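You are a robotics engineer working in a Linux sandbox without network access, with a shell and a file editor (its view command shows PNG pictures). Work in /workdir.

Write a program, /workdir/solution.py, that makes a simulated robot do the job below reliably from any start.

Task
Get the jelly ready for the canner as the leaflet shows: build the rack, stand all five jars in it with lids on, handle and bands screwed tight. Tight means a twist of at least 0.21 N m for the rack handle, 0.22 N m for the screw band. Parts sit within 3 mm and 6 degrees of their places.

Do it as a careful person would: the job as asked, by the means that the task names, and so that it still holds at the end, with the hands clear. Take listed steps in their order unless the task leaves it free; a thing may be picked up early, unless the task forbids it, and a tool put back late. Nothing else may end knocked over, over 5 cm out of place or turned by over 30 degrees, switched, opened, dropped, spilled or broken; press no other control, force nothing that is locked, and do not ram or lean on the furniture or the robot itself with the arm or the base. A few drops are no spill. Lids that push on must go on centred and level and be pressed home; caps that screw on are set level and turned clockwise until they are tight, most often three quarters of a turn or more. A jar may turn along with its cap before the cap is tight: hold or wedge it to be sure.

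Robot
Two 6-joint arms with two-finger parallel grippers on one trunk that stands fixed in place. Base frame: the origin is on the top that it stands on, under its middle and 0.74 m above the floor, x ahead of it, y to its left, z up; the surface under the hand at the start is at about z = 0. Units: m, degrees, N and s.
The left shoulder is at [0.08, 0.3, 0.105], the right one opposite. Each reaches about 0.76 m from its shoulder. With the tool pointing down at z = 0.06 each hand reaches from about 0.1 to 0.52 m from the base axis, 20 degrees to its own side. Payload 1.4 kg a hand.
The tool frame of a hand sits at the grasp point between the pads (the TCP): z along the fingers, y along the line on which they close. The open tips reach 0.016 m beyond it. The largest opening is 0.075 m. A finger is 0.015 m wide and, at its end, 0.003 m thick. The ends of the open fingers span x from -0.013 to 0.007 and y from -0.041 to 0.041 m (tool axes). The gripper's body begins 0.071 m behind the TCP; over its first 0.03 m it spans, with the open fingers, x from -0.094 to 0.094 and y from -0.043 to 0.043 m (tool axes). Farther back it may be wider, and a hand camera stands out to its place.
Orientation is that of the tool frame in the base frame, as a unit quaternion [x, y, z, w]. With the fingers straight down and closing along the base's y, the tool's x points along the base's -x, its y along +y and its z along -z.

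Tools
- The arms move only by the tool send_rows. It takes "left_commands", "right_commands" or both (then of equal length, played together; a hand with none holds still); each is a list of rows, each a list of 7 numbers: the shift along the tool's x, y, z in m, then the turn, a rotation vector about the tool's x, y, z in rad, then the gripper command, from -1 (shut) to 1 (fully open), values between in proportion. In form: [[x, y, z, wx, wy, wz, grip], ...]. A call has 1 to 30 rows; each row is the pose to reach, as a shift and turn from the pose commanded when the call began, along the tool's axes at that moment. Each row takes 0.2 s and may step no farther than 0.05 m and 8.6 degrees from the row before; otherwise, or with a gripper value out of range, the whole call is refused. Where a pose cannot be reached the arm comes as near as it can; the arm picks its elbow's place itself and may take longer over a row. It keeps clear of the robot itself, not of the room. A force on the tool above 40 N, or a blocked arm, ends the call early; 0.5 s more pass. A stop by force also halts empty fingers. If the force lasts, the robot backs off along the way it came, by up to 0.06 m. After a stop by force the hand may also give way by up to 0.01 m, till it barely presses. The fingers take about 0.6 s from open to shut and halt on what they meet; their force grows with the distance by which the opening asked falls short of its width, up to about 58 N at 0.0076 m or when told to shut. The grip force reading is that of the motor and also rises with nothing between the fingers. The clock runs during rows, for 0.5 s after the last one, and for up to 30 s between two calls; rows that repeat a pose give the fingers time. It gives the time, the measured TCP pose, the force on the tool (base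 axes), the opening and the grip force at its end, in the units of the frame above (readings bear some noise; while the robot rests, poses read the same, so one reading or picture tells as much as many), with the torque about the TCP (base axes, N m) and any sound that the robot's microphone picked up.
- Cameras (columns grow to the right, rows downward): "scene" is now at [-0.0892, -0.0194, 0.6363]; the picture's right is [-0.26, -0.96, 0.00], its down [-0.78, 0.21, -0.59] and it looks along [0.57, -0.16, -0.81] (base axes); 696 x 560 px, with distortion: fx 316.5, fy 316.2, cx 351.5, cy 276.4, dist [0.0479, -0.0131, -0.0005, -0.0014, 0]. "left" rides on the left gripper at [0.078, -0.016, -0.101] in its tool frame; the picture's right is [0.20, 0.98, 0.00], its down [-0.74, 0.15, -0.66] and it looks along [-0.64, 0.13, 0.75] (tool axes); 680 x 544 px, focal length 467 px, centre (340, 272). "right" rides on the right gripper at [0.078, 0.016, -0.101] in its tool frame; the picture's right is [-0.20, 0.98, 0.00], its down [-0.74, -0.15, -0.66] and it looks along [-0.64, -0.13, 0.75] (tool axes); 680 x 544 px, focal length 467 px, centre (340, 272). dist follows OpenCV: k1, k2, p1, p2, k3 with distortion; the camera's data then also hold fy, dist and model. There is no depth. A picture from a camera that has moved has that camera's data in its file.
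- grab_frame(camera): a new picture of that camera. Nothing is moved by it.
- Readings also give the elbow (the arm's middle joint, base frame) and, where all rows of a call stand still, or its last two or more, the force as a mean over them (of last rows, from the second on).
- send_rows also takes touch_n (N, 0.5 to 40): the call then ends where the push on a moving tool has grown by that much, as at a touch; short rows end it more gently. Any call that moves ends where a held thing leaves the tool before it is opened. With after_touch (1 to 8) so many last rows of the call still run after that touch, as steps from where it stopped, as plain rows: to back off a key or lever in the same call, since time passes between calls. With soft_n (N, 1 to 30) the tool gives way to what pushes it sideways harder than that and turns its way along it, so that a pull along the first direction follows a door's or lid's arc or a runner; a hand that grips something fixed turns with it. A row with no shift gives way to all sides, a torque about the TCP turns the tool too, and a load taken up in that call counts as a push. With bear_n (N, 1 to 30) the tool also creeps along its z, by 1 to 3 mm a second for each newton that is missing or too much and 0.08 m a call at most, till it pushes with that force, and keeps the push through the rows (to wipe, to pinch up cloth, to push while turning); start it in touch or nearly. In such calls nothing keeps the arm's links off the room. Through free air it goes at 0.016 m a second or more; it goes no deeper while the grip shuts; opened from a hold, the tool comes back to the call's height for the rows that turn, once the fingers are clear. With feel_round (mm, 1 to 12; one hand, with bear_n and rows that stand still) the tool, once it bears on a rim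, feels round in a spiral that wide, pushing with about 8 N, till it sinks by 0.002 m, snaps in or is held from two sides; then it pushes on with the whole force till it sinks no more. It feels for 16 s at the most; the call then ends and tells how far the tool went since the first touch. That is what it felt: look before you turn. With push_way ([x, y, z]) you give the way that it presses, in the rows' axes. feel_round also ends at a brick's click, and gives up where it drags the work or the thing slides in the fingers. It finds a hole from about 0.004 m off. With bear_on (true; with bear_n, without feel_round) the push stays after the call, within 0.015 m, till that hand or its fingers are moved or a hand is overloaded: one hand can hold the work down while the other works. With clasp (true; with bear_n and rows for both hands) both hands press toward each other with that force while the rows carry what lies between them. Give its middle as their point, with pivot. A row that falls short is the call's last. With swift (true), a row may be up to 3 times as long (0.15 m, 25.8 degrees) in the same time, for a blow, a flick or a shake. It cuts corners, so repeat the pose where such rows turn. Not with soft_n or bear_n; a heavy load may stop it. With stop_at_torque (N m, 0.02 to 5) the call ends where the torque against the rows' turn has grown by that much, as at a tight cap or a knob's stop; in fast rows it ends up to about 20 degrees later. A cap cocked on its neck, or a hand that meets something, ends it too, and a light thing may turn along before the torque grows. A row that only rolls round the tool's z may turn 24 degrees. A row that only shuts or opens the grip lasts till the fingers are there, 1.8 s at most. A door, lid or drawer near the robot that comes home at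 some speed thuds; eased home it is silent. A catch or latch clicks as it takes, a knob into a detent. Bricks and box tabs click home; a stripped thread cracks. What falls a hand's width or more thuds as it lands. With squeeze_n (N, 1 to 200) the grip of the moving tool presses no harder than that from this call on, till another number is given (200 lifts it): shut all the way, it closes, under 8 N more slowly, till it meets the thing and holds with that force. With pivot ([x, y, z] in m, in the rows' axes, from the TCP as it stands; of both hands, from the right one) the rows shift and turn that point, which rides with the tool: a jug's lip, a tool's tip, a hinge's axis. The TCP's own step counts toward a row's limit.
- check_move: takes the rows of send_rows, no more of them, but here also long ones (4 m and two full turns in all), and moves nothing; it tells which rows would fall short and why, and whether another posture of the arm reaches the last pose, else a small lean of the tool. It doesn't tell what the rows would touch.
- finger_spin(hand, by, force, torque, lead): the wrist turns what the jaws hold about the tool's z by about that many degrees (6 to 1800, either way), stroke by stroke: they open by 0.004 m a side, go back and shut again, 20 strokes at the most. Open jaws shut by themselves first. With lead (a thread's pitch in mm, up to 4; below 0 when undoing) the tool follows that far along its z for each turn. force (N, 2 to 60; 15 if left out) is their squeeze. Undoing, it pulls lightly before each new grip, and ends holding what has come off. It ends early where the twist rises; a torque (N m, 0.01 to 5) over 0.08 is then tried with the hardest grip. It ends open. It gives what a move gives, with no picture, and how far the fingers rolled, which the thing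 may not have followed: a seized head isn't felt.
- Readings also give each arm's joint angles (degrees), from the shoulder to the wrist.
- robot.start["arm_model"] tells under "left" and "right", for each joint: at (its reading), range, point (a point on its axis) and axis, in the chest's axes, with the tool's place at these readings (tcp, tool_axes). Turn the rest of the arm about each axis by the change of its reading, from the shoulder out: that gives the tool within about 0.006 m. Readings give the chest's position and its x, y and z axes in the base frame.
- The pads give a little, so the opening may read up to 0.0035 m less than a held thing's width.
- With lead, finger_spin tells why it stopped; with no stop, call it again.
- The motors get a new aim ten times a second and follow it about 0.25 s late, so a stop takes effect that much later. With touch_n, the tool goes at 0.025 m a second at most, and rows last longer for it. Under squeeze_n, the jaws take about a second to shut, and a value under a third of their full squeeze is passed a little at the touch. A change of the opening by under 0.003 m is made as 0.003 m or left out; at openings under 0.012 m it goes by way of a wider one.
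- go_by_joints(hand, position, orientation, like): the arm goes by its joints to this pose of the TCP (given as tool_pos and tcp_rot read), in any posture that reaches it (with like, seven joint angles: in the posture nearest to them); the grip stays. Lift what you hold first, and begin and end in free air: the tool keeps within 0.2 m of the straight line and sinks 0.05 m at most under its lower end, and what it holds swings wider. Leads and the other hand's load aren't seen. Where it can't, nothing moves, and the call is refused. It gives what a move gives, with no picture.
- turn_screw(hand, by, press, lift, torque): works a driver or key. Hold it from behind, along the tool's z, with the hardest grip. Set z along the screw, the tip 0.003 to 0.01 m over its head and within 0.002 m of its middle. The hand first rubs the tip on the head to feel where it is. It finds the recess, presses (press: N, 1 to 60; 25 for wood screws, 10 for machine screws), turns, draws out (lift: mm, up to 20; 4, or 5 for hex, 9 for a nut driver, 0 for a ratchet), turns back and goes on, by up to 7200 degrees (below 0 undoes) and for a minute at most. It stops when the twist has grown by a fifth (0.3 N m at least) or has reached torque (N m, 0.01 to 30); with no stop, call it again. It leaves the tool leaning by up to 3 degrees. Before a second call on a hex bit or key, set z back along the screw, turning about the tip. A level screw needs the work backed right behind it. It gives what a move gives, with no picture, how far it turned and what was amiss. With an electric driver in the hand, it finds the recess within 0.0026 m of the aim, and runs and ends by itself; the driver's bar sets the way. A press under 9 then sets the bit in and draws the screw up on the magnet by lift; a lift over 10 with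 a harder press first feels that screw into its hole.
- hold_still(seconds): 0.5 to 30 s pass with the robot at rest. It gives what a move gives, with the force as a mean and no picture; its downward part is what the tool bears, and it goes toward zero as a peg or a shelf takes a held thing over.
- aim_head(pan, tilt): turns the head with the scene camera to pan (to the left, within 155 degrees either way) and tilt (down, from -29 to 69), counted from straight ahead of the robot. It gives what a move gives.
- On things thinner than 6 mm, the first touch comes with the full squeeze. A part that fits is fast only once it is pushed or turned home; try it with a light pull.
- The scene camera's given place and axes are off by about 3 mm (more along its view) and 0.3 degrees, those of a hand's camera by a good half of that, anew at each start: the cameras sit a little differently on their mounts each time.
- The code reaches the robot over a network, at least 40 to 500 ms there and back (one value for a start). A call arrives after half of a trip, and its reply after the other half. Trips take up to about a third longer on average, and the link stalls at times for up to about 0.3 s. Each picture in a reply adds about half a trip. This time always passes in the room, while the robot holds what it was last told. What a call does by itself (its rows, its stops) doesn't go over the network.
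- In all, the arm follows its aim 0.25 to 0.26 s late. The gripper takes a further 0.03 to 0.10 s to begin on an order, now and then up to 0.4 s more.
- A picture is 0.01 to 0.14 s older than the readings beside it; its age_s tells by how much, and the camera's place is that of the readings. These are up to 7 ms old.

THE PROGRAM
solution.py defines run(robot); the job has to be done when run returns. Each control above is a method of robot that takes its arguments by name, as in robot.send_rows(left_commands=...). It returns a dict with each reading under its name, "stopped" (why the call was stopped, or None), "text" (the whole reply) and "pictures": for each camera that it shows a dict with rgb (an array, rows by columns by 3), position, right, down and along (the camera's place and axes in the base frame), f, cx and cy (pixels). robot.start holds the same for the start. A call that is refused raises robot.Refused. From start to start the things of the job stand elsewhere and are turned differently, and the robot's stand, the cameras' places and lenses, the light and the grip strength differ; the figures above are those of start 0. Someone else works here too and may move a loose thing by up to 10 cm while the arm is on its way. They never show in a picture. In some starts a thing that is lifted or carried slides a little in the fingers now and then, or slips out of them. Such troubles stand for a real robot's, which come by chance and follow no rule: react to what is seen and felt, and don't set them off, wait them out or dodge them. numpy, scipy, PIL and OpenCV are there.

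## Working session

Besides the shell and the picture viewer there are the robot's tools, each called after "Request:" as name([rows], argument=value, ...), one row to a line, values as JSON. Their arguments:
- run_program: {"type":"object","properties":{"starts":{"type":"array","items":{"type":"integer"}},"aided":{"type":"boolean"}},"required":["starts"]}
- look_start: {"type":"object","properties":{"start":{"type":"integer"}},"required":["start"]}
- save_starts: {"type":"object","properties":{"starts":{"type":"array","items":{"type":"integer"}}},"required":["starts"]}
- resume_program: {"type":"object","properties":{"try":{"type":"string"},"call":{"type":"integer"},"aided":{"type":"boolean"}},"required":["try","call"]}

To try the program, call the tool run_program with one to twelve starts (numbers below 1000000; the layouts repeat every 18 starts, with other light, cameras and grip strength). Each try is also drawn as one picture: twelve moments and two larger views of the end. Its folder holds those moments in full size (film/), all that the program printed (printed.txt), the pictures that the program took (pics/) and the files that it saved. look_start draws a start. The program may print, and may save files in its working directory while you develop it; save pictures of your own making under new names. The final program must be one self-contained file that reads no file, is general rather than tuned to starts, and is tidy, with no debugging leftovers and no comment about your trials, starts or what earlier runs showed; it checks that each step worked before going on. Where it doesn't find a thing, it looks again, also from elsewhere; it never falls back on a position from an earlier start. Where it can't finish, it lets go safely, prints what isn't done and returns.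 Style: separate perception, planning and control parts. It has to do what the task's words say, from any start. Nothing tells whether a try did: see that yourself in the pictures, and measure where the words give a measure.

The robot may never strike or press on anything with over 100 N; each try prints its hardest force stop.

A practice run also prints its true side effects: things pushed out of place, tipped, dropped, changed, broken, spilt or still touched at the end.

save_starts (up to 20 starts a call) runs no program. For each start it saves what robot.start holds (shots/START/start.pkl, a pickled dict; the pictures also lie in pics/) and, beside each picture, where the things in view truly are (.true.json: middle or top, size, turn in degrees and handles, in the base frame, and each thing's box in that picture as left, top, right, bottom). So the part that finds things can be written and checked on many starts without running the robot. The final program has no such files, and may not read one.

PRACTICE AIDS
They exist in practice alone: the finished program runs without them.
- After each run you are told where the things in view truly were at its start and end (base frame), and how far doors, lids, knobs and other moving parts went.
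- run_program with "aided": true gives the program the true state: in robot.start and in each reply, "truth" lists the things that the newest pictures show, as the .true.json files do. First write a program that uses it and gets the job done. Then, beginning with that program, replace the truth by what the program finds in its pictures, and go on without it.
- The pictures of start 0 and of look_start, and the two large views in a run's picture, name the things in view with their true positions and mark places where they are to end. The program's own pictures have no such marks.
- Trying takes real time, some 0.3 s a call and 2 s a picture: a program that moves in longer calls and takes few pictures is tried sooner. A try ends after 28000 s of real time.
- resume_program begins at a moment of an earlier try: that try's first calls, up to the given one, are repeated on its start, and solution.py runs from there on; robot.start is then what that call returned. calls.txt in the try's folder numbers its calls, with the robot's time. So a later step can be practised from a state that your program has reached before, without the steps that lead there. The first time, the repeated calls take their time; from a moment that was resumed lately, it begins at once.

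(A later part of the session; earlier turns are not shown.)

```bash
cd /workdir; cat dev/src/25_world.py; cat dev/src/26_close.py
```

```text
# ---------------------------------------------------------------------------
# Perception: what is known of the table
# ---------------------------------------------------------------------------

class World:
    """The furniture, the rack with what has been put into it, and the loose parts."""

    def __init__(self):
        self.mats, self.leaflet, self.rack = [], None, None
        self.cloth, self.pucks, self.loose = [], [], []
        self.ghosts, self.pardoned = [], []    # parts not found where they seemed to be; those given a second chance
        self.placed = {}    # the poses, in the rack's frame, of parts by their kind and place
        self.sealed, self.tight, self.handle_turn, self.refusals = set(), set(), 0.0, Counter()
        self.upset, self.unsought = set(), set()    # the kinds of which one may have fallen; those not looked for since

    def seat(self, kind, place):
        """Where a part belongs, in the rack's frame. Lids and bands belong on their jar, wherever that stands."""
        if kind in (LID, BAND):
            spot = self.placed[JAR, place][:3, 3]
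        else:
            spot = apply(self.placed[DIVIDER, 0], RINGS[place]) if kind.count > 1 else np.zeros(3)
        return pose(place=spot * (1, 1, 0) + kind.seat * UP)

    def open_places(self, kind):
        """The places that lack a part of this kind and are ready for it."""
        if kind is SEALED_JAR:
            ready = self.sealed
        elif kind is JAR:
            ready = set(range(5)) - self.sealed if (HANDLE, 0) in self.tight else ()
        else:
            ready = [0] if kind is SPACER else self.places(KINDS[KINDS.index(kind) - 1])
        return [place for place in ready if (kind, place) not in self.placed]

    def places(self, kind):
        return [place for placed, place in self.placed if placed is kind]

    def not_tight(self, kind):
        screwed = self.places(kind) if kind in (HANDLE, BAND, SEALED_JAR) else ()
        return [place for place in screwed if (kind, place) not in self.tight]

    def wanted(self, kind):
        """How many parts of a kind have yet to go into the rack."""
        total = len(self.sealed) if kind is SEALED_JAR else kind.count - len(self.sealed) * (kind.count > 1)
        return total - len(self.places(kind))

    def lying_about(self, kind):
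        return [part for part in self.loose if part.kind is kind]

    def missing(self, kind):
        return self.wanted(kind) > len(self.lying_about(kind))

    def undone(self):
        kinds = (*KINDS, SEALED_JAR)
        return ([f'{self.wanted(kind)} {kind.name}(s) not in the rack' for kind in kinds if self.wanted(kind)]
                + [f'a {kind.name} not screwed tight' for kind in kinds for _ in self.not_tight(kind)])

    def in_rack(self, point):
        return distance(point, self.rack[:3, 3]) < PLATE_RADIUS

    def place_under(self, part):
        """The place of the jar on which a loose lid or band lies, or None."""
        tops = {place: (self.rack @ self.seat(LID, place))[:3, 3] for place in self.places(JAR)}
        return next((place for place, top in tops.items() if np.linalg.norm(part.middle - top) < 0.015), None)

    def rests(self, kind):
        return [*kind.rests, *kind.falls] if kind in self.upset else kind.rests

    def take(self, part):
        if part in self.loose:
            self.loose.remove(part)
            on_puck = part.kind is LID and abs(part.frame[2, 3] - PUCK_TOP - 0.002) < 0.004
            if on_puck and all(distance(part.middle, puck) > 0.03 for puck in self.pucks):
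                self.pucks.append(part.frame[:3, 3])

    def put(self, kind, place):
        self.placed[kind, place] = self.seat(kind, place)
        if kind is HANDLE:
            self.handle_turn = 0.0

    def unseat(self, kind, place):
        """Counts a part in the rack as a loose one again."""
        frame = self.rack @ self.placed.pop((kind, place))
        self.loose.append(Part(kind, frame, sure=True, doubtful=kind in (JAR, SEALED_JAR)))
        self.upset.add(kind)

    def refuse(self, kind, place):
        """Notes that a part couldn't be put in. If a lid or band keeps failing, what is under it is put in afresh."""
        self.refusals[kind, place] += 1
        if kind in (LID, BAND) and self.refusals[kind, place] % 2 == 0:
            self.unseat(JAR if kind is LID else LID, place)

    def seal(self, place, band):
        """Counts a jar, its lid and its band, which has this pose, as one thing from now on."""
        for kind in (JAR, LID, BAND):
            self.placed.pop((kind, place), None)
        self.sealed.add(place)
        self.placed[SEALED_JAR, place] = levelled(inverse(self.rack) @ band, JAR.seat)

    def lose(self, part):
        """Notes that a part is not where it seemed to be."""
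        if part in self.loose:
            self.loose.remove(part)
            self.ghosts.append(part)
            self.upset.add(part.kind)
            self.unsought.add(part.kind)

    def pardon(self, kind):
        """Gives the ghosts of a kind a second chance. Those in the rack don't show from afar, so they count at once."""
        before = [part for part in self.pardoned if part.kind is kind]
        for ghost in [ghost for ghost in self.ghosts if ghost.kind is kind and not ghost.near(before, 0.015)]:
            self.ghosts.remove(ghost)
            self.pardoned.append(ghost)
            if self.in_rack(ghost.middle) and kind in GREY and not ghost.doubtful:
                self.loose.append(ghost)

    def drop(self, part):
        """Notes that a part has left the fingers. Over an open place it has most likely fallen into that."""
        kind = part.kind
        self.upset.add(kind)
        self.unsought.add(kind)
        seats = [Part(kind, self.rack @ self.seat(kind, place), sure=True) for place in self.open_places(kind)]
        if kind in GREY and (seats := [seat for seat in seats if seat.near([part], 0.03)]):
            self.loose += seats
        else:
            self.suspect(kind, part.middle)

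    def accept(self, part):
        """Notes a part that has been found. A jar may turn out to stand in an open place as it should."""
        frame = inverse(self.rack) @ part.frame
        for place in self.open_places(part.kind) if part.kind in (JAR, SEALED_JAR) else ():
            if frame[2, 2] > np.cos(0.06) and np.linalg.norm(gap(self.seat(part.kind, place), frame)[:3]) < 0.007:
                return self.put(part.kind, place)
        self.loose.append(part)

    def suspect(self, kind, point):
        """Notes that a part may lie somewhere near a point, perhaps on top of something."""
        self.loose.append(Part(kind, pose(place=point * (1, 1, 0) + 0.02 * UP), sure=True, doubtful=True))

    def doubt(self, kind):
        """Gives up the loose parts of a kind, so that others are looked for."""
        for part in self.lying_about(kind):
            self.lose(part)

    def racked(self, skip=None):
        """The parts in the rack, but for those in the place to be skipped."""
        return [Part(kind, self.rack @ frame) for (kind, place), frame in self.placed.items()
                if kind.count == 1 or place != skip]

    def inside_mat(self, point):
        """How far a point lies inside the edge of a mat; below 0 outside them."""
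        return max(np.min(MAT_CORNERS[2, :2] - np.abs(apply(inverse(mat), point)[:2])) for mat in self.mats)

    def ground(self, point, radius=0.0):
        """The height of what a thing of this radius stands on."""
        return MAT_TOP * (self.inside_mat(point) > -radius)

    def grounds(self, point):
        """The heights that the ground may have at a point that is only roughly known, the likelier first."""
        return list(dict.fromkeys(self.ground(point, radius) for radius in (0, 0.012, -0.012)))

    def beside_mats(self):
        """The strips outside the mats, as columns. They hold a basket with a cloth in it, or a low tray."""
        strips = []
        for mat, sign in zip(sorted(self.mats, key=lambda mat: mat[1, 3]), (-1, 1)):
            corners = mat[:3, 3] * (1, 1, 0) + STRIP_CORNERS * (1, sign, 0)
            basket = any(abs(outline[:, 1].mean() - corners[:, 1].mean()) < 0.15 for outline in self.cloth)
            strips.append((corners, 0.023, 0.085) if basket else (corners, 0, 0.043))
        return strips

    def columns(self, *without, skip=None):
        """All that an arm has to keep clear of, each as a ground outline, a radius round it and a height."""
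        columns = [(np.zeros(3), 0.06, 0.05), (np.zeros(3), 0.035, 0.7), (self.rack[:3, 3], PLATE_RADIUS, PLATE_TOP),
                   (self.rack[:3, 3], 0.004, STUD_TOP), *self.beside_mats()]
        for base in BASES.values():
            columns += [(base, 0.052, 0.14), (base + MAT_CORNERS * (0.25, 0.75, 0), 0, 0.008)]
        for part in np.linspace(0, 1, 24):
            edge = apply(self.leaflet, LEAFLET_CORNERS[1:3] + 1.5 * part * (LEAFLET_CORNERS[0] - LEAFLET_CORNERS[1]))
            columns.append((edge, 0.005, edge[0, 2] + 0.01))
        columns += [(apply(mat, MAT_CORNERS), 0, MAT_TOP) for mat in self.mats]
        columns += [(outline, 0, 0.105) for outline in self.cloth] + [(puck, 0.012, PUCK_TOP) for puck in self.pucks]
        parts = [part for part in self.loose + self.racked(skip) if not {part, part.kind} & set(without)]
        return columns + [column for part in parts for column in part.columns()]

    def find_furniture(self, view):
        """Finds the mats, the leaflet and the rack plate. Returns whether all are known."""
        overview = Overview(view)
        if len(mats := overview.find_mats()) == 2:
            self.mats = mats
            cloth = (overview.plan('cloth', 0.08) > 0.7).view(np.uint8)
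            cloth = cv2.morphologyEx(cloth, cv2.MORPH_OPEN, np.ones((7, 7)))
            outlines = cv2.findContours(cloth * self.zone(0.34), cv2.RETR_EXTERNAL, cv2.CHAIN_APPROX_SIMPLE)[0]
            self.cloth = [Overview.GRID[tuple(cv2.convexHull(outline)[:, 0].T[::-1])] for outline in outlines]
        self.leaflet = next(iter(overview.find_leaflet()), self.leaflet)
        self.rack = next(iter(overview.find_plate()), self.rack)
        return len(self.mats) == 2 and self.leaflet is not None and self.rack is not None

    def follow_shifts(self, view):
        """Notes the new places of the rack and the mats if a picture shows that they have been shifted."""
        overview = Overview(view)
        for plate in overview.find_plate():
            if 0.015 < distance(plate[:3, 3], self.rack[:3, 3]) < 0.13:
                self.rack = pose(self.rack[:3, :3], plate[:3, 3] * (1, 1, 0))
        for mat in overview.find_mats():
            self.mats = [mat if 0.012 < distance(mat[:3, 3], known[:3, 3]) < 0.08 else known for known in self.mats]

    def zone(self, beyond):
        """The cells of an overview that lie at most so far to the side of the mats' middles."""
        sides = [mat[1, 3] for mat in self.mats]
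        x, y = Overview.GRID[..., 0], Overview.GRID[..., 1]
        return (y > min(sides) - beyond) & (y < max(sides) + beyond) & (x < self.mats[0][0, 3] + 0.33)

    def open_zone(self):
        """The cells of an overview where a loose part may lie."""
        zone = self.zone(0.24).view(np.uint8)
        behind_leaflet = apply(self.leaflet, np.vstack([LEAFLET_CORNERS[1:3], LEAFLET_CORNERS[[3, 0]] * (2, 1.3, 0)]))
        strips = [corners + MAT_CORNERS * (0.2, 0, 0) + (0.03, 0, 0) for corners, _, _ in self.beside_mats()]
        for corners in [behind_leaflet] + strips:
            cells = (corners - Overview.GRID[0, 0])[:, 1::-1] / Overview.CELL
            cv2.fillConvexPoly(zone, cells.round().astype(np.int32), 0)
        return zone

    def hide_leaflet(self, view):
        view.hide(apply(self.leaflet, LEAFLET_CORNERS + np.outer((0.04, 0.008, -0.008, -0.04), (0, 1, 0))), 1)

    def update(self, view):
        """Checks the loose parts against a picture and adds missing ones."""
        overview, zone = Overview(view), self.open_zone()
        for part in self.racked():
            view.hide(hull_points(part.kind, part.frame), 2)
        for kind in (SEALED_JAR, JAR, BAND, HANDLE, DIVIDER, LID, SPACER):
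            if kind is DIVIDER:
                view.hide(apply(self.rack, ring(20)[0] * PLATE_RADIUS + PLATE_TOP * UP), 1)
                self.hide_leaflet(view)
            if self.wanted(kind):
                self.update_kind(overview, zone, kind, self.wanted(kind))
            for part in self.lying_about(kind):
                view.hide(hull_points(kind, part.frame), 2)

    def update_kind(self, overview, zone, kind, wanted):
        view = overview.view
        spots = [(Part(kind, shifted(frame, self.ground(frame[:3, 3]) * UP)), colour)
                 for frame, colour in overview.candidates(kind, self.rests(kind), zone, wanted + 4)
                 if colour > kind.least[0]]
        known = self.lying_about(kind)
        kept = [part for part in known if part.sure or part.near([spot for spot, _ in spots], 0.02)
                or view.shows(view.project(hull_points(kind, part.frame))).mean() < 0.8]
        found = [(self.merit(view, spot) * colour, spot) for spot, colour in spots if len(kept) < wanted]
        for merit, spot in sorted(found, key=first, reverse=True):
            if merit and len(kept) < wanted and not spot.near(kept, 0.03):
                kept.append(spot)
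        unseen = [part for part in known if part not in kept][:wanted - len(kept)]
        self.loose = [part for part in self.loose if part.kind is not kind] + kept + unseen

    def merit(self, view, part):
        """Rates a part that shows by its colours. One that may have fallen counts as doubtful if it fits badly."""
        misled = sum(part.near([ghost], 0.015) for ghost in self.ghosts if ghost.kind is part.kind)
        upset = part.kind in self.upset
        if misled > upset:
            return 0
        fit = self.refine(view, part)
        toppled = not part.upright and part.kind is not SPACER
        part.doubtful = upset and bool(misled or not fit or toppled or self.in_rack(part.middle))
        return max(fit, 0.1 * upset)

    def refine(self, view, part):
        """Fits a part that shows by its colours to the picture's edges. Returns how well it fits, or 0."""
        kind, spread = part.kind, (0.008, 0.008, 0.003, 0.06, 0.06, 0.1)
        guesses = attitudes(view, self, part) if kind is SPACER or kind in self.upset else [part.frame]
        if kind is HANDLE and not part.upright:
            guesses = list(handle_poses(view, self, part))
        fits = [fit_outline(view, kind.shape, [guess], spread, 0.012) for guess in guesses]
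        if kind is SEALED_JAR:
            fits = [(frame, fit * (0.4 + kind.paint.share([view], frame))) for frame, fit in fits]
        part.frame, fit = max([(fits[0][0], fits[0][1] + 0.11)] + fits, key=second)
        if part.upright and kind is not HANDLE:
            height = kind.rests[0][2, 3] + self.ground(part.middle, 0.8 * min(kind.hull[0][0], 0.03))
            foot = view.on_level(view.project(part.frame[:3, 3]), height)
            part.frame = pose(rot(UP * bearing(part.frame[:3, 0])), foot)
        fit = min(fit, max(map(second, fits)))
        return fit * (fit > kind.least[1]) * (1 + 0.15 * part.upright)


# ---------------------------------------------------------------------------
# Perception: close looks with a hand's camera
# ---------------------------------------------------------------------------

GOOD_FIT = 0.42
RACK_ON_PLATE = pose(rot(UP * 0.1 * np.pi), -PLATE_TOP * UP)    # the leaflet has a ring between two spokes of holes
STANDING = np.array([0.003, 0.003, 0.002, 0.012, 0.012, 0.02])
TUMBLED = np.array([0.005, 0.005, 0.004, 0.12, 0.12, 0.12])
LID_SPREAD = np.array([0.002, 0.002, 0.001, 0.03, 0.03, 0.001])


def levelled(frame, height=None):
    """The frame stood upright, at its own height or the one given."""
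    up = frame[:3, 2] * np.sign(frame[2, 2])
    place = frame[:3, 3] if height is None else frame[:3, 3] * (1, 1, 0) + height * UP
    return pose(rot(np.cross(up, UP)) @ frame[:3, :3], place)


def swung(frame):
    """The frame, and the same turned by up to a tenth of a turn either way."""
    return [frame @ pose(rot(UP * angle)) for angle in sorted(np.linspace(-0.6, 0.6, 13), key=abs)]


def hide_part(view, part, spare=0.0):
    """Masks a part, but for the openings in it."""
    out = ring(20)[0]
    if part.kind is BAND and not spare:
        for ways in zip(out, np.roll(out, 1, 0)):
            view.hide(apply(part.frame, [way * radius + z * UP for way in ways for radius, z in BAND_SECTION]), 2)
        return
    for radius, low, high in part.kind.hull if part.kind is not DIVIDER else part.kind.hull[1:]:
        view.hide(apply(part.frame, np.vstack([out * (radius + spare) + z * UP for z in (low, high + spare)])))


def hide_nearer(view, parts, point):
    for part in parts:
        if distance(part.middle, view.eye) < distance(point, view.eye) - 0.02:
            hide_part(view, part, 0.001)


def attitudes(view, world, part):
    """A part in every way that it may stand or lie, on the same line of sight. From afar these look alike."""
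    kind, axis = part.kind, part.frame[:3, 2]
    if kind in (DIVIDER, HANDLE):
        return [part.frame]
    poses = []
    for rest in world.rests(kind):
        way = rest[:3, 2] * (-1 if kind is SPACER and rest[:3, 2] @ axis < 0 else 1)
        turn = Rotation.align_vectors([way], [axis])[0].as_matrix() @ part.frame[:3, :3]
        middle = view.on_level(view.project(part.middle), Part(kind, rest).middle[2] + world.ground(part.middle))
        poses.append(pose(turn, middle - kind.hull[-1][2] / 2 * way))
    return poses


def handle_poses(view, world, handle):
    """A lying handle swung a little about its knob, with either end on whatever may be under it."""
    seen, axis = apply(handle.frame, KNOB * UP), handle.frame[:3, 2]
    for swing, below_knob in itertools.product((0, -0.1, 0.1, -0.22, 0.22), world.grounds(seen)):
        knob = view.on_level(view.project(seen), below_knob + 0.0165)
        foot = knob * (1, 1, 0) - KNOB * heading(bearing(axis) + swing)
        for below_foot in world.grounds(foot):
            way = unit(knob - foot - (below_foot + 0.009) * UP)
            yield pose(rot(np.cross(axis, way)) @ handle.frame[:3, :3], knob - KNOB * way)


def resting_poses(view, world, part):
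    """How a part that is about there may rest. A jar or a band may stand aslant over a mat's edge."""
    radius, point = part.kind.hull[0][0], part.frame[:3, 3]
    if part.kind is HANDLE and abs(part.frame[2, 2]) < 0.2:
        return [part.frame, *handle_poses(view, world, part)]
    if part.kind is DIVIDER:
        return swung(part.frame) + swung(shifted(part.frame, PLATE_TOP * UP)) * (DIVIDER in world.upset)
    if part.frame[2, 2] < 0.7 or part.kind not in (JAR, BAND) or abs(world.inside_mat(point)) > radius + 0.012:
        return [part.frame]
    inward = unit([world.inside_mat(point + 0.001 * axis) - world.inside_mat(point) for axis in np.eye(3)])
    turn = levelled(part.frame)[:3, :3]
    return [part.frame] + [pose(rot(slope * np.cross(inward, UP)) @ turn, point * (1, 1, 0) + height * UP)
                           for slope, height in ((0, 0), (0, MAT_TOP), (0.17, 0.004), (0.28, 0.0065))]


def leaning(part):
    """A part tipped a little in every direction, as when it has come to rest on something."""
    return [pose(rot(0.22 * way), part.middle + 0.003 * UP) @ shifted(part.frame, -part.middle) for way in ring(6)[0]]


def look_alikes(kind, frame):
    """Poses the other way round in which a part looks much the same."""
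    return [end_for_end(kind, frame, share) for share in (1, 0.7)]


def locate(view, world, part, search):
    """The pose of a part that lies within `search` of where it is thought to, or None."""
    hide_nearer(view, [other for other in world.loose + world.racked() if other is not part], part.middle)
    kind, spread = part.kind, (search / 2, search / 2, 0.003, 0.04, 0.04, 0.15)
    frame, fit = fit_outline(view, kind.shape, resting_poses(view, world, part), spread, search)
    if kind is HANDLE:
        again = fit_outline(view, kind.shape, resting_poses(view, world, Part(HANDLE, frame)), spread, search / 2)
        frame, fit = max((frame, fit), again, key=second)
    if kind is SPACER or kind is LID and kind in world.upset:
        other, other_fit = fit_outline(view, kind.shape, attitudes(view, world, part), spread, search)
        frame, fit = (other, other_fit) if other_fit > fit + 0.03 else (frame, fit)
    if kind.falls and kind is not LID and kind in world.upset and fit < 0.6:
        other, other_fit = fit_outline(view, kind.shape, look_alikes(kind, frame), spread, search)
        frame, fit = (other, other_fit) if other_fit > fit + 0.08 else (frame, fit)
    if fit < GOOD_FIT + 0.1:
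        other, other_fit = fit_outline(view, kind.shape, leaning(part), (0.01, 0.01, 0.006, 0.1, 0.1, 0.15), search)
        frame, fit = (other, other_fit) if other_fit > GOOD_FIT + 0.1 else (frame, fit)
    note('locate', kind.name, fit=fit, at=frame, moved=gap(part.frame, frame), truth=(kind, frame))  #dev
    if kind is LID and fit < GOOD_FIT and world.place_under(part) is not None:
        frame, fit = part.frame, GOOD_FIT
    by_paint = part.sure and kind not in (SPACER, DIVIDER) and fit > 0.25 and kind.paint.share([view], frame) > 0.5
    if fit < GOOD_FIT and not by_paint or kind is LID and shows_jelly(view, frame[:3, 3]):
        return None
    return levelled(frame) if abs(frame[2, 2]) > 0.998 else frame


def locate_in_hand(view, tool, cargo, grip):
    """The cargo's pose in tool axes, or None. Between flat pads it can slide and swivel."""
    pads = apply(cargo.frame, grip.height * UP)
    for angles, search, enough in (((0, -0.08, 0.08), 0.005, 0.6), ((-0.18, 0.18, -0.3, 0.3, 0), 0.012, GOOD_FIT)):
        guesses = [tool @ pose(rot((0, angle, 0)), pads) @ shifted(cargo.frame, -pads) for angle in angles]
        if cargo.kind is DIVIDER:
            guesses += swung(tool @ cargo.frame)
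        frame, fit = fit_outline(view, cargo.kind.shape, guesses, (0.6 * search, 0.001, 0.6 * search, 0.03, 0.08, 0.03),
                                 search, tool[:3, :3])
        note('in hand', cargo.kind.name, fit=fit, moved=gap(cargo.frame, inverse(tool) @ frame))  #dev
        if fit > enough * (0.75 if cargo.kind is DIVIDER else 1):
            return inverse(tool) @ frame
    return None


def locate_rack(view, world, wide=False):
    """The rack's pose by the holes in its plate, else by the outlines of its parts, or None."""
    if sighting := sight_plate(view, world.rack[:3, 3]):
        rack = view.frame @ sighting[0] @ RACK_ON_PLATE
        rack = rack @ fifths(rack, world.rack)
        note('plate', n=sighting[1], moved=gap(world.rack, rack))  #dev
    else:
        parts = [(part.kind.shape, inverse(world.rack) @ part.frame) for part in world.racked()]
        guesses = swung(world.rack) if wide else [world.rack]
        rack, fit = fit_outline(view, Group([(PLATE, pose())] + parts), guesses, STANDING, 0.015 if wide else 0.008)
        note('rack', fit=fit, moved=gap(world.rack, rack))  #dev
        if fit < (1 if wide else 0.7) * GOOD_FIT:
            return None
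    world.rack = levelled(rack, 0)
    return rack


def locate_racked(view, world, shape, frame, place):
    """The pose of something that stands about there in a place of the rack, or None."""
    hide_nearer(view, world.racked(place), frame[:3, 3])
    found, fit = fit_outline(view, shape, swung(frame) if shape is DIVIDER.shape else [frame], STANDING, 0.007)
    if shape is LID.shape:
        found, fit = fit_outline(view, shape, [found, frame], (0.004, 0.004, 0.002, 0.08, 0.08, 0.001), 0.015)
    note('racked', fit=fit, moved=gap(frame, found))  #dev
    return found if fit > GOOD_FIT else None


def locate_seat(view, world, kind, place):
    """The pose that a part is to take in the rack, as this picture shows it, or None."""
    if kind not in (LID, BAND):
        rack = locate_rack(view, world)
        return None if rack is None else rack @ world.seat(kind, place)
    shape = JAR.shape if kind is LID else LIDDED_JAR
    if (jar := locate_racked(view, world, shape, world.rack @ world.placed[JAR, place], place)) is None:
        return None
    world.placed[JAR, place] = levelled(inverse(world.rack) @ jar, JAR.seat)
    seat = jar @ pose(place=(LID.seat - JAR.seat) * UP)
    if kind is BAND:
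        lid, fit = fit_outline(view, LID.shape, [seat], LID_SPREAD, 0.007)
        note('lid', fit=fit, moved=gap(seat, lid), truth=(LID, lid), truth2=(JAR, jar))  #dev
        seat = shifted(lid if fit > GOOD_FIT else seat, (BAND.seat - LID.seat) * UP)
    return seat


def measure_seated(view, world, kind, place):
    """How far a part in the rack is off its place, as a shift and a turn, or None. Notes how it stands."""
    if kind not in (LID, BAND):
        locate_rack(view, world)
    if (found := locate_racked(view, world, kind.shape, world.rack @ world.placed[kind, place], place)) is None:
        return None
    found = inverse(world.rack) @ found
    if kind is DIVIDER:
        found = found @ fifths(found, np.eye(4))
    world.placed[kind, place] = found if kind is LID else levelled(found, kind.seat)
    return gap(world.seat(kind, place), found)


def sits_well(kind, off):
    """Judges what `measure_seated` gives. What was felt to slide home sits well even if it doesn't show."""
    if off is None:
        return kind in (SPACER, JAR, SEALED_JAR)
    askew = np.hypot(off[3], off[4]) > 0.05 or kind is DIVIDER and abs(off[5]) > 0.06
    home = np.hypot(off[0], off[1]) < 0.006 and off[2] < (0.0065 if kind is BAND else 0.005)
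    return kind is HANDLE or home and not askew


def shows_jelly(view, middle):
    """Whether a jar's mouth is open, by the colour round its middle."""
    red, green, _ = np.median(sample(view.rgb.astype(np.float32), view.project(middle + 0.008 * ring(12)[0])), 0)
    return red > 1.8 * green


def shows_amiss(view, world, kind, place):
    """Whether this picture shows that a part in the rack doesn't sit well."""
    if (off := measure_seated(view, world, kind, place)) is None:
        return kind is LID
    note('beneath', off=off)  #dev
    return not sits_well(kind, off)


def hangs_on(view, world, band, place):
    """Whether the jar of a place has come along with its band, which has been raised to this pose."""
    standing = world.rack @ world.placed[JAR, place]
    hanging = pose(standing[:3, :3], band[:3, 3] - (BAND_ON_JAR + 0.002) * UP)
    hide_nearer(view, world.racked(place), standing[:3, 3])
    fits = [fit_outline(view, LIDDED_JAR, [frame], (0.0015, 0.0015, 0.001, 0.012, 0.012, 0.02), 0.004)[1]
            for frame in (standing, hanging)]
    lid_left = fit_outline(view, LID.shape, [levelled(world.rack @ world.placed[LID, place])], LID_SPREAD, 0.005)[1]
    note('hangs', fits=np.array(fits), lid=lid_left, truth=(JAR, standing))  #dev
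    return lid_left < 0.52 and fits[1] > fits[0] - 0.08


def locate_carried(view, carrier, part):
    """The pose of a part that another hand holds about where it is thought to, or else that very pose."""
    for finger in finger_slices(carrier.width):
        view.hide(apply(carrier.tool, finger[:3].reshape(-1, 3)), 6)
    found, fit = fit_outline(view, part.kind.shape, [part.frame], (0.004, 0.004, 0.004, 0.02, 0.02, 0.02), 0.012)
    note('carried', fit=fit, moved=gap(part.frame, found))  #dev
    return found if fit > GOOD_FIT else part.frame
```

```bash
cd /workdir; cat dev/src/31_plan.py
```

```text
# ---------------------------------------------------------------------------
# Planning: grasps, and the hops by which a part gets to its place
# ---------------------------------------------------------------------------

CROWDING_COSTS = (0, 0.7, 2.5, 7)
HOP_COST = 3.0
APPROACH, HOVER, TURNING_PLAY, DRAG_OPENING = 0.06, 0.016, 0.01, 0.013
BAND_TILT, TWIST, FIRST_TURN = np.radians([10, 33, 70])


@dataclass
class Spot:
    """A pose for a part: its place in the rack if that has a number, else somewhere outside it."""

    frame: np.ndarray
    place: int = None
    cost: float = 0.0
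    empty: bool = True    # the part is yet to be lowered onto it
    above: float = 0.0    # how far that pose lies over the one in which the part comes to rest


@dataclass
class Hop:
    """One arm takes a part, which lies at `frame`, and brings it to a spot."""

    part: Part
    frame: np.ndarray
    side: str
    grip: Grip
    lean: float
    tool: np.ndarray
    spot: Spot
    cost: float


def grasp(grip, lean, phase=0):
    """The tool's pose in the frame of a part that it holds."""
    return backed(tool_pose(grip.height * UP, np.radians(phase), np.radians(lean)), grip.depth)


def turned(tool, frame, angle):
    """The tool's pose after the part at `frame` has been turned about its axis."""
    return frame @ pose(rot(UP * angle)) @ inverse(frame) @ tool


def tipped(tool, centre, angle):
    """The tool's pose when it leans farther by turning about a point."""
    return pose(rot(-angle * tool[:3, 1]), centre) @ shifted(tool, -centre)


def lifted(frame, tool):
    """The tool's pose after it has lifted a part from where it stood or lay."""
    return backed(tool, 0, 0.025) if abs(frame[2, 2]) > 0.7 else backed(tool, 0.02, 0.012)


def picking_poses(frame, tool):
    return [backed(tool, 0, 0.004), backed(tool, APPROACH), backed(tool, APPROACH / 2), lifted(frame, tool)]


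def seating_poses(kind, frame, tool):
    poses = [backed(tool, 0, 0.002), backed(tool, 0, kind.entry - kind.seat + HOVER), backed(tool, 0.035)]
    if kind is HANDLE:
        poses += [backed(turned(tool, frame, -FIRST_TURN * part), 0, 0.005) for part in (0.35, 0.7, 1.05)]
    if kind is BAND:
        poses.append(backed(tipped(tool, frame[:3, 3], BAND_TILT), 0, 0.01))
    return poses


def overturned(kind, frame):
    """Whether a part lies so far upside down that it has to go from hand to hand to be righted."""
    return frame[2, 2] < (0 if kind is LID else -0.7)


def strain(q, tool):
    """How awkward a posture is."""
    spare = np.minimum(q - JOINT_LOW, JOINT_HIGH - q)
    return 0.25 * q[5] ** 2 + 0.6 * q[4] ** 2 + 3 * tool[2, 1] ** 2 + 5 * np.sum(np.maximum(0.25 - spare, 0))


def stance(model, kind, grip, spot, hold, room):
    """The cost and the tool pose of the best way round to hold a part so at a spot."""
    mover, options, best = Mover(model, grip.opening, looking=True), [], (np.inf, None)
    for k in range(kind.folds):
        tool = spot.frame @ pose(rot(UP * 2 * np.pi * k / kind.folds)) @ hold
        if abs(tool[2, 1]) < 0.52 and (q := model.joints(tool, 0.07)) is not None:
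            if not spot.empty or shoulder_lever(model.side, q, spot.frame[:3, 3]) > 0.12:
                options.append((strain(q, tool), k, tool))
    for cost, _, tool in sorted(options):
        worst = 0
        for passed in picking_poses(spot.frame, tool) if spot.place is None else seating_poses(kind, spot.frame, tool):
            if worst >= len(CROWDING_COSTS) or cost + CROWDING_COSTS[worst] >= best[0]:
                break
            worst = max(worst, mover.crowding(passed, room, 0.04)[0])
        if worst < len(CROWDING_COSTS) and cost + CROWDING_COSTS[worst] < best[0]:
            best = cost + CROWDING_COSTS[worst], tool
    return best


def parked(side):
    """A pose in which an arm hides nothing of the work from the head."""
    return forward(side, np.radians([112 * np.sign(BASES[side][1]), 10, -15, -15, 0, 0]))


def first_reached(model, tools):
    """Yields the first of these poses that the arm can take with ease, if there is one."""
    for tool in tools:
        if (q := model.joints(tool, 0.05)) is not None and leeway(model.side, q - model.offset) > 0.018:
            yield tool
            return


def lookouts(model):
    """Poses from which a hand's camera sees the table, first of all what the arm's base hides from the head."""
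    base, outward = BASES[model.side], np.sign(BASES[model.side][1])
    for radius, height, turn, lean in ((0.125, 0.11, 0.55, -0.17), (0.22, 0.15, 0, -0.05), (0.3, 0.19, 0, 0.3)):
        for swing in np.radians([55, 5, -45]) * outward:
            yaw = swing + turn * outward
            tools = (tool_pose(base + (radius + more) * heading(swing) + height * UP, yaw, lean + more)
                     for more in np.arange(0, 0.1, 0.01))
            yield from first_reached(model, tools)


def plate_lookouts(model, middle):
    """Unlike postures in which a hand's camera sees the plate."""
    toward, far = bearing(middle - BASES[model.side]), distance(middle, BASES[model.side])
    for turn, back, height, lean in ((0, 0.14, 0.17, 10), (-55, 0.08, 0.16, 12), (-30, 0.04, 0.15, 25),
                                     (0, 0.18, 0.21, 25), (30, 0.04, 0.15, 25), (55, 0.08, 0.16, 12),
                                     (0, 0.08, 0.14, 5)):
        yaw = toward + np.radians(turn) * min(1, 0.3 / far) ** 1.5
        tools = (pose(rot(np.radians(lean + 40 * more) * heading(toward - np.pi / 2)) @ tool_pose(0, yaw)[:3, :3],
                      middle - (back + more) * heading(yaw) + height * UP) for more in np.arange(0, 0.3, 0.01))
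        yield from first_reached(model, tools)


def freed(model, tools, room):
    """Those of these poses that are free, raised a little where something is in the way."""
    mover = Mover(model, FULL_OPENING)
    for tool in tools:
        raised = (backed(tool, 0, rise) for rise in (0, 0.02, 0.04))
        yield from itertools.islice((tool for tool in raised if mover.crowding(tool, room)[0] < 2), 1)


def viewpoints(model, middle, room):
    """Free poses from which a hand's camera sees a spot: at least five that lie far apart, if there are so many."""
    chosen, mover = list(freed(model, plate_lookouts(model, middle), room)), Mover(model, FULL_OPENING)
    ways = itertools.product(np.radians(range(0, 360, 20)), np.radians(range(-25, 46, 14)), (0.15, 0.2))
    others = (tool_pose(middle + 0.02 * UP, yaw, lean) @ pose(place=(0.27 * far, 0, -far)) for yaw, lean, far in ways)
    others = [tool for tool in others if len(chosen) < 5 and not mover.crowding(tool, room, 0.07)[0]]
    for _ in range(min(5 - len(chosen), len(others))):
        eyes = np.array([tool @ model.mount for tool in chosen + others])[:, :3, 3]
        apart = np.linalg.norm(eyes[:len(chosen), None] - eyes[len(chosen):], axis=2).min(0, initial=1)
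        chosen.append(others.pop(apart.argmax()))
    return chosen


class Planner:
    def __init__(self, world, models, shunned):
        self.world, self.models, self.shunned = world, models, shunned

    def seat_room(self, kind, place):
        """The room without what belongs in this place."""
        return Room(self.world.columns(skip=place) if kind.count > 1 else self.world.columns(kind))

    def free_points(self, room, radius, count):
        """Level spots near the rack that have free space of this radius and more round them."""
        world, sides = self.world, [mat[1, 3] for mat in self.world.mats]
        points = np.array([(x, y, 0) for x in np.arange(0.13, world.leaflet[0, 3] - 0.05, 0.015)
                           for y in np.arange(min(sides) - 0.1, max(sides) + 0.1, 0.015)])
        from_rack = np.hypot(*(points - world.rack[:3, 3])[:, :2].T)
        spare = np.minimum(room.clearance(points, MAT_TOP), from_rack - PLATE_RADIUS) - radius
        chosen = []
        for k in np.argsort(from_rack - 2 * np.minimum(spare, 0.05)):
            if (len(chosen) < count and spare[k] > 0.02 and abs(world.inside_mat(points[k])) > min(radius, 0.045) + 0.02
                    and all(distance(points[k], other) > 0.065 for other in chosen)):
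                chosen.append(points[k] + world.ground(points[k]) * UP)
        return chosen

    def rests(self, part, room):
        """Spots where a part may be set down on its way. A lid is best taken up again from a puck."""
        kind = part.kind
        if kind is LID:
            spots = [Spot(pose(place=puck * (1, 1, 0) + (PUCK_TOP + 0.002) * UP)) for puck in self.world.pucks
                     if all(distance(puck, other.middle) > 0.045 for other in self.world.loose if other is not part)]
            points = self.free_points(room, 0.022, 12)
            return spots + [Spot(shifted(rest, point), cost=6) for point in points for rest in LID.falls]
        spots = [Spot(pose(place=point), cost=2 * (kind is HANDLE))
                 for point in self.free_points(room, kind.hull[0][0], 14)]
        if kind in (SPACER, HANDLE) or kind.falls and kind in self.world.upset:
            half, radius = kind.hull[-1][2] / 2, max(map(first, kind.hull))
            spots += [Spot(shifted(rest, point), cost=1 + 4 * bool(kind.falls))
                      for point in self.free_points(room, max(half, radius) + 0.01, 5)
                      for rest in lying(half, radius, range(0, 360, 45))]
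        lost = [ghost for ghost in self.world.ghosts + self.world.pardoned if ghost.kind is kind]
        return [replace(spot, cost=spot.cost + 3 * Part(kind, spot.frame).near(lost, 0.03)) for spot in spots]

    def nearest_rest(self, side, cargo, grip):
        """The best spot for setting down what a hand holds, from a little height if the hand is in the way, or None."""
        room, hold = Room(self.world.columns()), inverse(cargo.frame)
        rests = self.rests(cargo, room)
        for above in (0, 0.008, 0.02):
            spots = [replace(spot, frame=shifted(spot.frame, above * UP), above=above) for spot in rests]
            costs = [stance(self.models[side], cargo.kind, grip, spot, hold, room)[0] + spot.cost for spot in spots]
            if min(costs, default=np.inf) < np.inf:
                return spots[np.argmin(costs)]
        return None

    def holds(self, kind, spot, room):
        """For each arm and grasp, the cost and the tool pose of holding a part at this spot."""
        found, grips = {}, [grip for grip in kind.grips if not grip.rescue or kind in self.world.upset]
        for side, grip in itertools.product(SIDES, grips if spot.place is None else grips[:1]):
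            if distance(spot.frame[:3, 3], BASES[side]) > 0.72:
                continue
            for lean, phase in itertools.product(grip.leans, range(0, 360 // kind.folds, 12)):
                hold = grasp(grip, lean, phase)
                if (kind.shape.contains(apply(hold, hand_points(side, grip.width + 0.003))).any()
                        or spot.place is not None and not kind.seat_leans[0] <= lean <= kind.seat_leans[1]):
                    continue
                cost, tool = stance(self.models[side], kind, grip, spot, hold, room)
                if tool is not None:
                    slant = np.arccos(min(-tool[2, 2], 1)) if spot.place is None else kind.fussy * np.radians(lean)
                    cost += spot.cost + slant ** 2 + self.shunned[kind, side, lean]
                    found[side, grip, lean, phase] = cost, tool
        return found

    def next_hop(self, kind, places):
        """The first hop of the cheapest way to get one of the loose parts of a kind into one of these places."""
        parts = self.world.lying_about(kind)
        rooms = {part: Room(self.world.columns(part)) for part in parts}
        picks = [(part, frame, self.holds(kind, Spot(frame, empty=False), rooms[part])) for part in parts
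                 for frame in [part.frame] + [end_for_end(kind, part.frame)] * (kind is SPACER)
                 if not overturned(kind, frame)]
        picks, onward = [pick for pick in picks if pick[2]], {}
        picks = [pick for pick in picks if self.world.in_rack(pick[0].middle)] or picks
        for place in places:
            spot = Spot(self.world.rack @ self.world.seat(kind, place), place)
            self.merge(onward, spot, self.holds(kind, spot, self.seat_room(kind, place)), 0)
        best = self.cheapest(picks, onward)
        if not picks or best and best.cost < 2 * HOP_COST:
            return best
        part = min(picks, key=lambda pick: min(map(first, pick[2].values())))[0]
        rests = [(spot, self.holds(kind, spot, rooms[part])) for spot in self.rests(part, rooms[part])]
        for _ in range(3):
            before = dict(onward)
            for spot, holds in rests:
                rest = min((cost + before[key][0] for key, (cost, _) in holds.items() if key in before), default=np.inf)
                self.merge(onward, spot, holds, rest + HOP_COST)
        by_rests = self.cheapest([pick for pick in picks if pick[0] is part], onward)
        return min(filter(None, (best, by_rests)), key=lambda hop: hop.cost, default=None)

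    @staticmethod
    def merge(onward, spot, holds, rest):
        """Notes this spot as the one to go to with each grasp for which it is the cheapest so far."""
        for key, (cost, _) in holds.items():
            if cost + rest < onward.get(key, (np.inf,))[0]:
                onward[key] = cost + rest, spot

    @staticmethod
    def cheapest(picks, onward):
        hops = [Hop(part, frame, *key[:3], tool, onward[key][1], cost + onward[key][0])
                for part, frame, holds in picks for key, (cost, tool) in holds.items() if key in onward]
        return min(hops, key=lambda hop: hop.cost, default=None)

    def turning(self, kind, place, frame):
        """The arm, lean, tool pose and angle for the longest clockwise strokes on a part in the rack, or None."""
        room, grip, options, step = self.seat_room(kind, place), kind.grips[0], [], np.pi / 18
        for side, lean in itertools.product(SIDES, LEANS):
            mover, looker = (Mover(self.models[side], grip.width + TURNING_PLAY, None, looking) for looking in (0, 1))
            tools = [turned(frame @ grasp(grip, lean), frame, -k * step) for k in range(36)]
            crowding = np.array([mover.crowding(tool, room, 0.07)[0] for tool in tools])
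            for start, tool in enumerate(tools):
                at_start = max(looker.crowding(backed(tool, back), room, 0.07)[0] for back in (0.01, 0.025))
                for count in range(3, 19 if kind is HANDLE else 10):
                    if (worst := max(at_start, np.roll(crowding, -start)[:count + 1].max())) >= len(CROWDING_COSTS):
                        break
                    middle = tools[(start + count // 2) % 36]
                    cost = (25 / count + CROWDING_COSTS[int(worst)] + 2 * np.radians(lean) ** 2
                            + strain(mover.model.joints(middle), middle) + 3 * self.shunned[kind, place, side, lean])
                    options.append((cost, side, lean, tool, count * step))
        return min(options, key=first)[1:] if options else None

    def lifts(self, place):
        """The arms, leans and tool poses that can take a sealed jar out of its ring, the best first."""
        spot = Spot(self.world.rack @ self.world.placed[SEALED_JAR, place], place)
        holds = self.holds(SEALED_JAR, spot, self.seat_room(SEALED_JAR, place))
        return [(side, lean, tool) for (side, _, lean, _), (_, tool) in sorted(holds.items(), key=lambda h: h[1][0])]

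    def meeting(self, side, held, room):
        """Where one hand can twist a jar's band while the other holds its glass.

        Returns the first one's pose and the other's in the jar's frame, or None."""
        other, width = opposite(side), SEALED_JAR.grips[0].width + TURNING_PLAY
        twister, bare = Mover(self.models[side], width, Part(SEALED_JAR, held)), Mover(self.models[side], width)
        holder, best = Mover(self.models[other], FULL_OPENING), (0.012, None)
        for z, tilt, x, y in itertools.product((0.08, 0.11, 0.14), (35, 50), (0.2, 0.16, 0.24, 0.28),
                                               (0.06, 0.12, 0, -0.06)):
            foot = np.array([x, np.sign(BASES[side][1]) * y, z])
            toward = bearing(foot - BASES[other])
            jar = pose(rot(np.radians(tilt) * heading(toward + np.pi / 2)), foot)
            for lean in (85, 70):
                hold = jar @ grasp(GLASS_GRIP, lean + tilt, np.degrees(toward))
                crowding, q = holder.crowding(hold, room, 0.15)
                if crowding or holder.crowding(backed(hold, APPROACH), room, 0.1)[0]:
                    continue
                body = cKDTree(holder.body(hold, q))
                for spin in np.radians(range(0, 360, 20)):
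                    tools = [turned(jar @ inverse(held), jar, spin - angle) for angle in (0, TWIST / 2, TWIST)]
                    states = [twister.crowding(tool, room, 0.1) for tool in tools]
                    if not any(crowding for crowding, _ in states):
                        arms = np.vstack([bare.body(tool, q) for tool, (_, q) in zip(tools, states)])
                        between = min(body.query(arms, distance_upper_bound=0.04)[0].min(), 0.04)
                        best = max(best, (between, (tools[0], inverse(tools[0] @ held) @ hold)), key=first)
            if best[0] > 0.026:
                break
        return best[1]

    def best_pick(self, part):
        """The arm, grip, lean and tool pose that are best for taking a part up, wherever it goes then, or None."""
        holds = self.holds(part.kind, Spot(part.frame, empty=False), Room(self.world.columns(part)))
        options = [(cost, *key[:3], tool) for key, (cost, tool) in holds.items()]
        return min(options, key=first)[1:] if options else None

    def passing(self, side, cargo, grip):
        """Where a hand can hold out its cargo so that the other, which faces it, takes this grip crosswise.

        Returns the first one's pose and the other's in the cargo's frame, or None."""
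        giver, taker = Mover(self.models[side], FULL_OPENING, cargo), Mover(self.models[opposite(side)], FULL_OPENING)
        room, hold, options = Room(self.world.columns()), inverse(cargo.frame), []
        for x, z, yaw, spin, half in itertools.product((0.22, 0.28, 0.34), (0.2, 0.27), (65, 78, 90, 102, 115),
                                                       range(0, 360, 30), (0, 180)):
            turn = Rotation.from_euler('ZYZ', (-np.sign(BASES[side][1]) * yaw, 90, spin), degrees=True).as_matrix()
            other = grasp(grip, 0, np.degrees(bearing(hold[:3, 1])) + half)
            frame = pose(turn, (x, 0, z)) @ pose(place=-(hold + other)[:3, 3] / 2)
            poses = [(mover, backed(frame @ tool, back)) for mover, tool in ((giver, hold), (taker, other))
                     for back in (0, APPROACH)]
            states = [(*mover.crowding(tool, room, 0.1), tool) for mover, tool in poses]
            if not any(map(first, states)):
                options.append((sum(strain(q, tool) for _, q, tool in states), frame @ hold, other))
        return min(options, key=first)[1:] if options else None

    def drag(self, lid):
        """The arm, lean, pose with the fingertips on a lid, and shift that draw it to a better spot, or None."""
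        world, options = self.world, []
        rings = [(middle, 0.031, JAR.entry) for middle in apply(world.rack @ world.placed[DIVIDER, 0], RINGS)]
        room = Room(world.columns(lid, DIVIDER) + rings)
        shifts = np.vstack([ring(24)[0] * length for length in (0.05, 0.07)])
        ways = lid.middle + np.linspace(0, 1, 9)[:, None, None] * shifts
        free = np.minimum(room.clearance(ways, world.ground(lid.middle)), 0.045)
        awkward = np.min([np.abs(np.linalg.norm(ways - base, axis=2) - 0.3).clip(0.1) for base in BASES.values()], 0)
        gains = free.mean(0) - free[0] + 0.4 * (awkward[0] - awkward[-1])
        gains *= free.min(0) > np.minimum(free[0], 0.022) - 0.003
        for k, side, lean, edge in itertools.product(np.argsort(-gains)[:4], SIDES, range(-45, 46, 15), (0.007, 0.014)):
            mover = Mover(self.models[side], DRAG_OPENING)
            for yaw in np.radians(range(0, 360, 20)) if gains[k] > 0.004 else ():
                tool = backed(tool_pose(lid.middle + edge * unit(shifts[k]), yaw, np.radians(lean)), FINGERTIP[2])
                passed = [backed(tool, APPROACH), backed(tool, 0, 0.008), backed(shifted(tool, shifts[k]), 0, 0.008)]
                states = [mover.crowding(end, room, 0.05) for end in passed]
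                if (worst := max(map(first, states))) < len(CROWDING_COSTS):
                    cost = CROWDING_COSTS[worst] + strain(states[1][1], tool) + np.radians(lean) ** 2
                    cost += 100 * (edge - gains[k]) + self.shunned['drag', side, lean]
                    options.append((cost, side, lean, tool, shifts[k]))
        return min(options, key=first)[1:] if options else None
```

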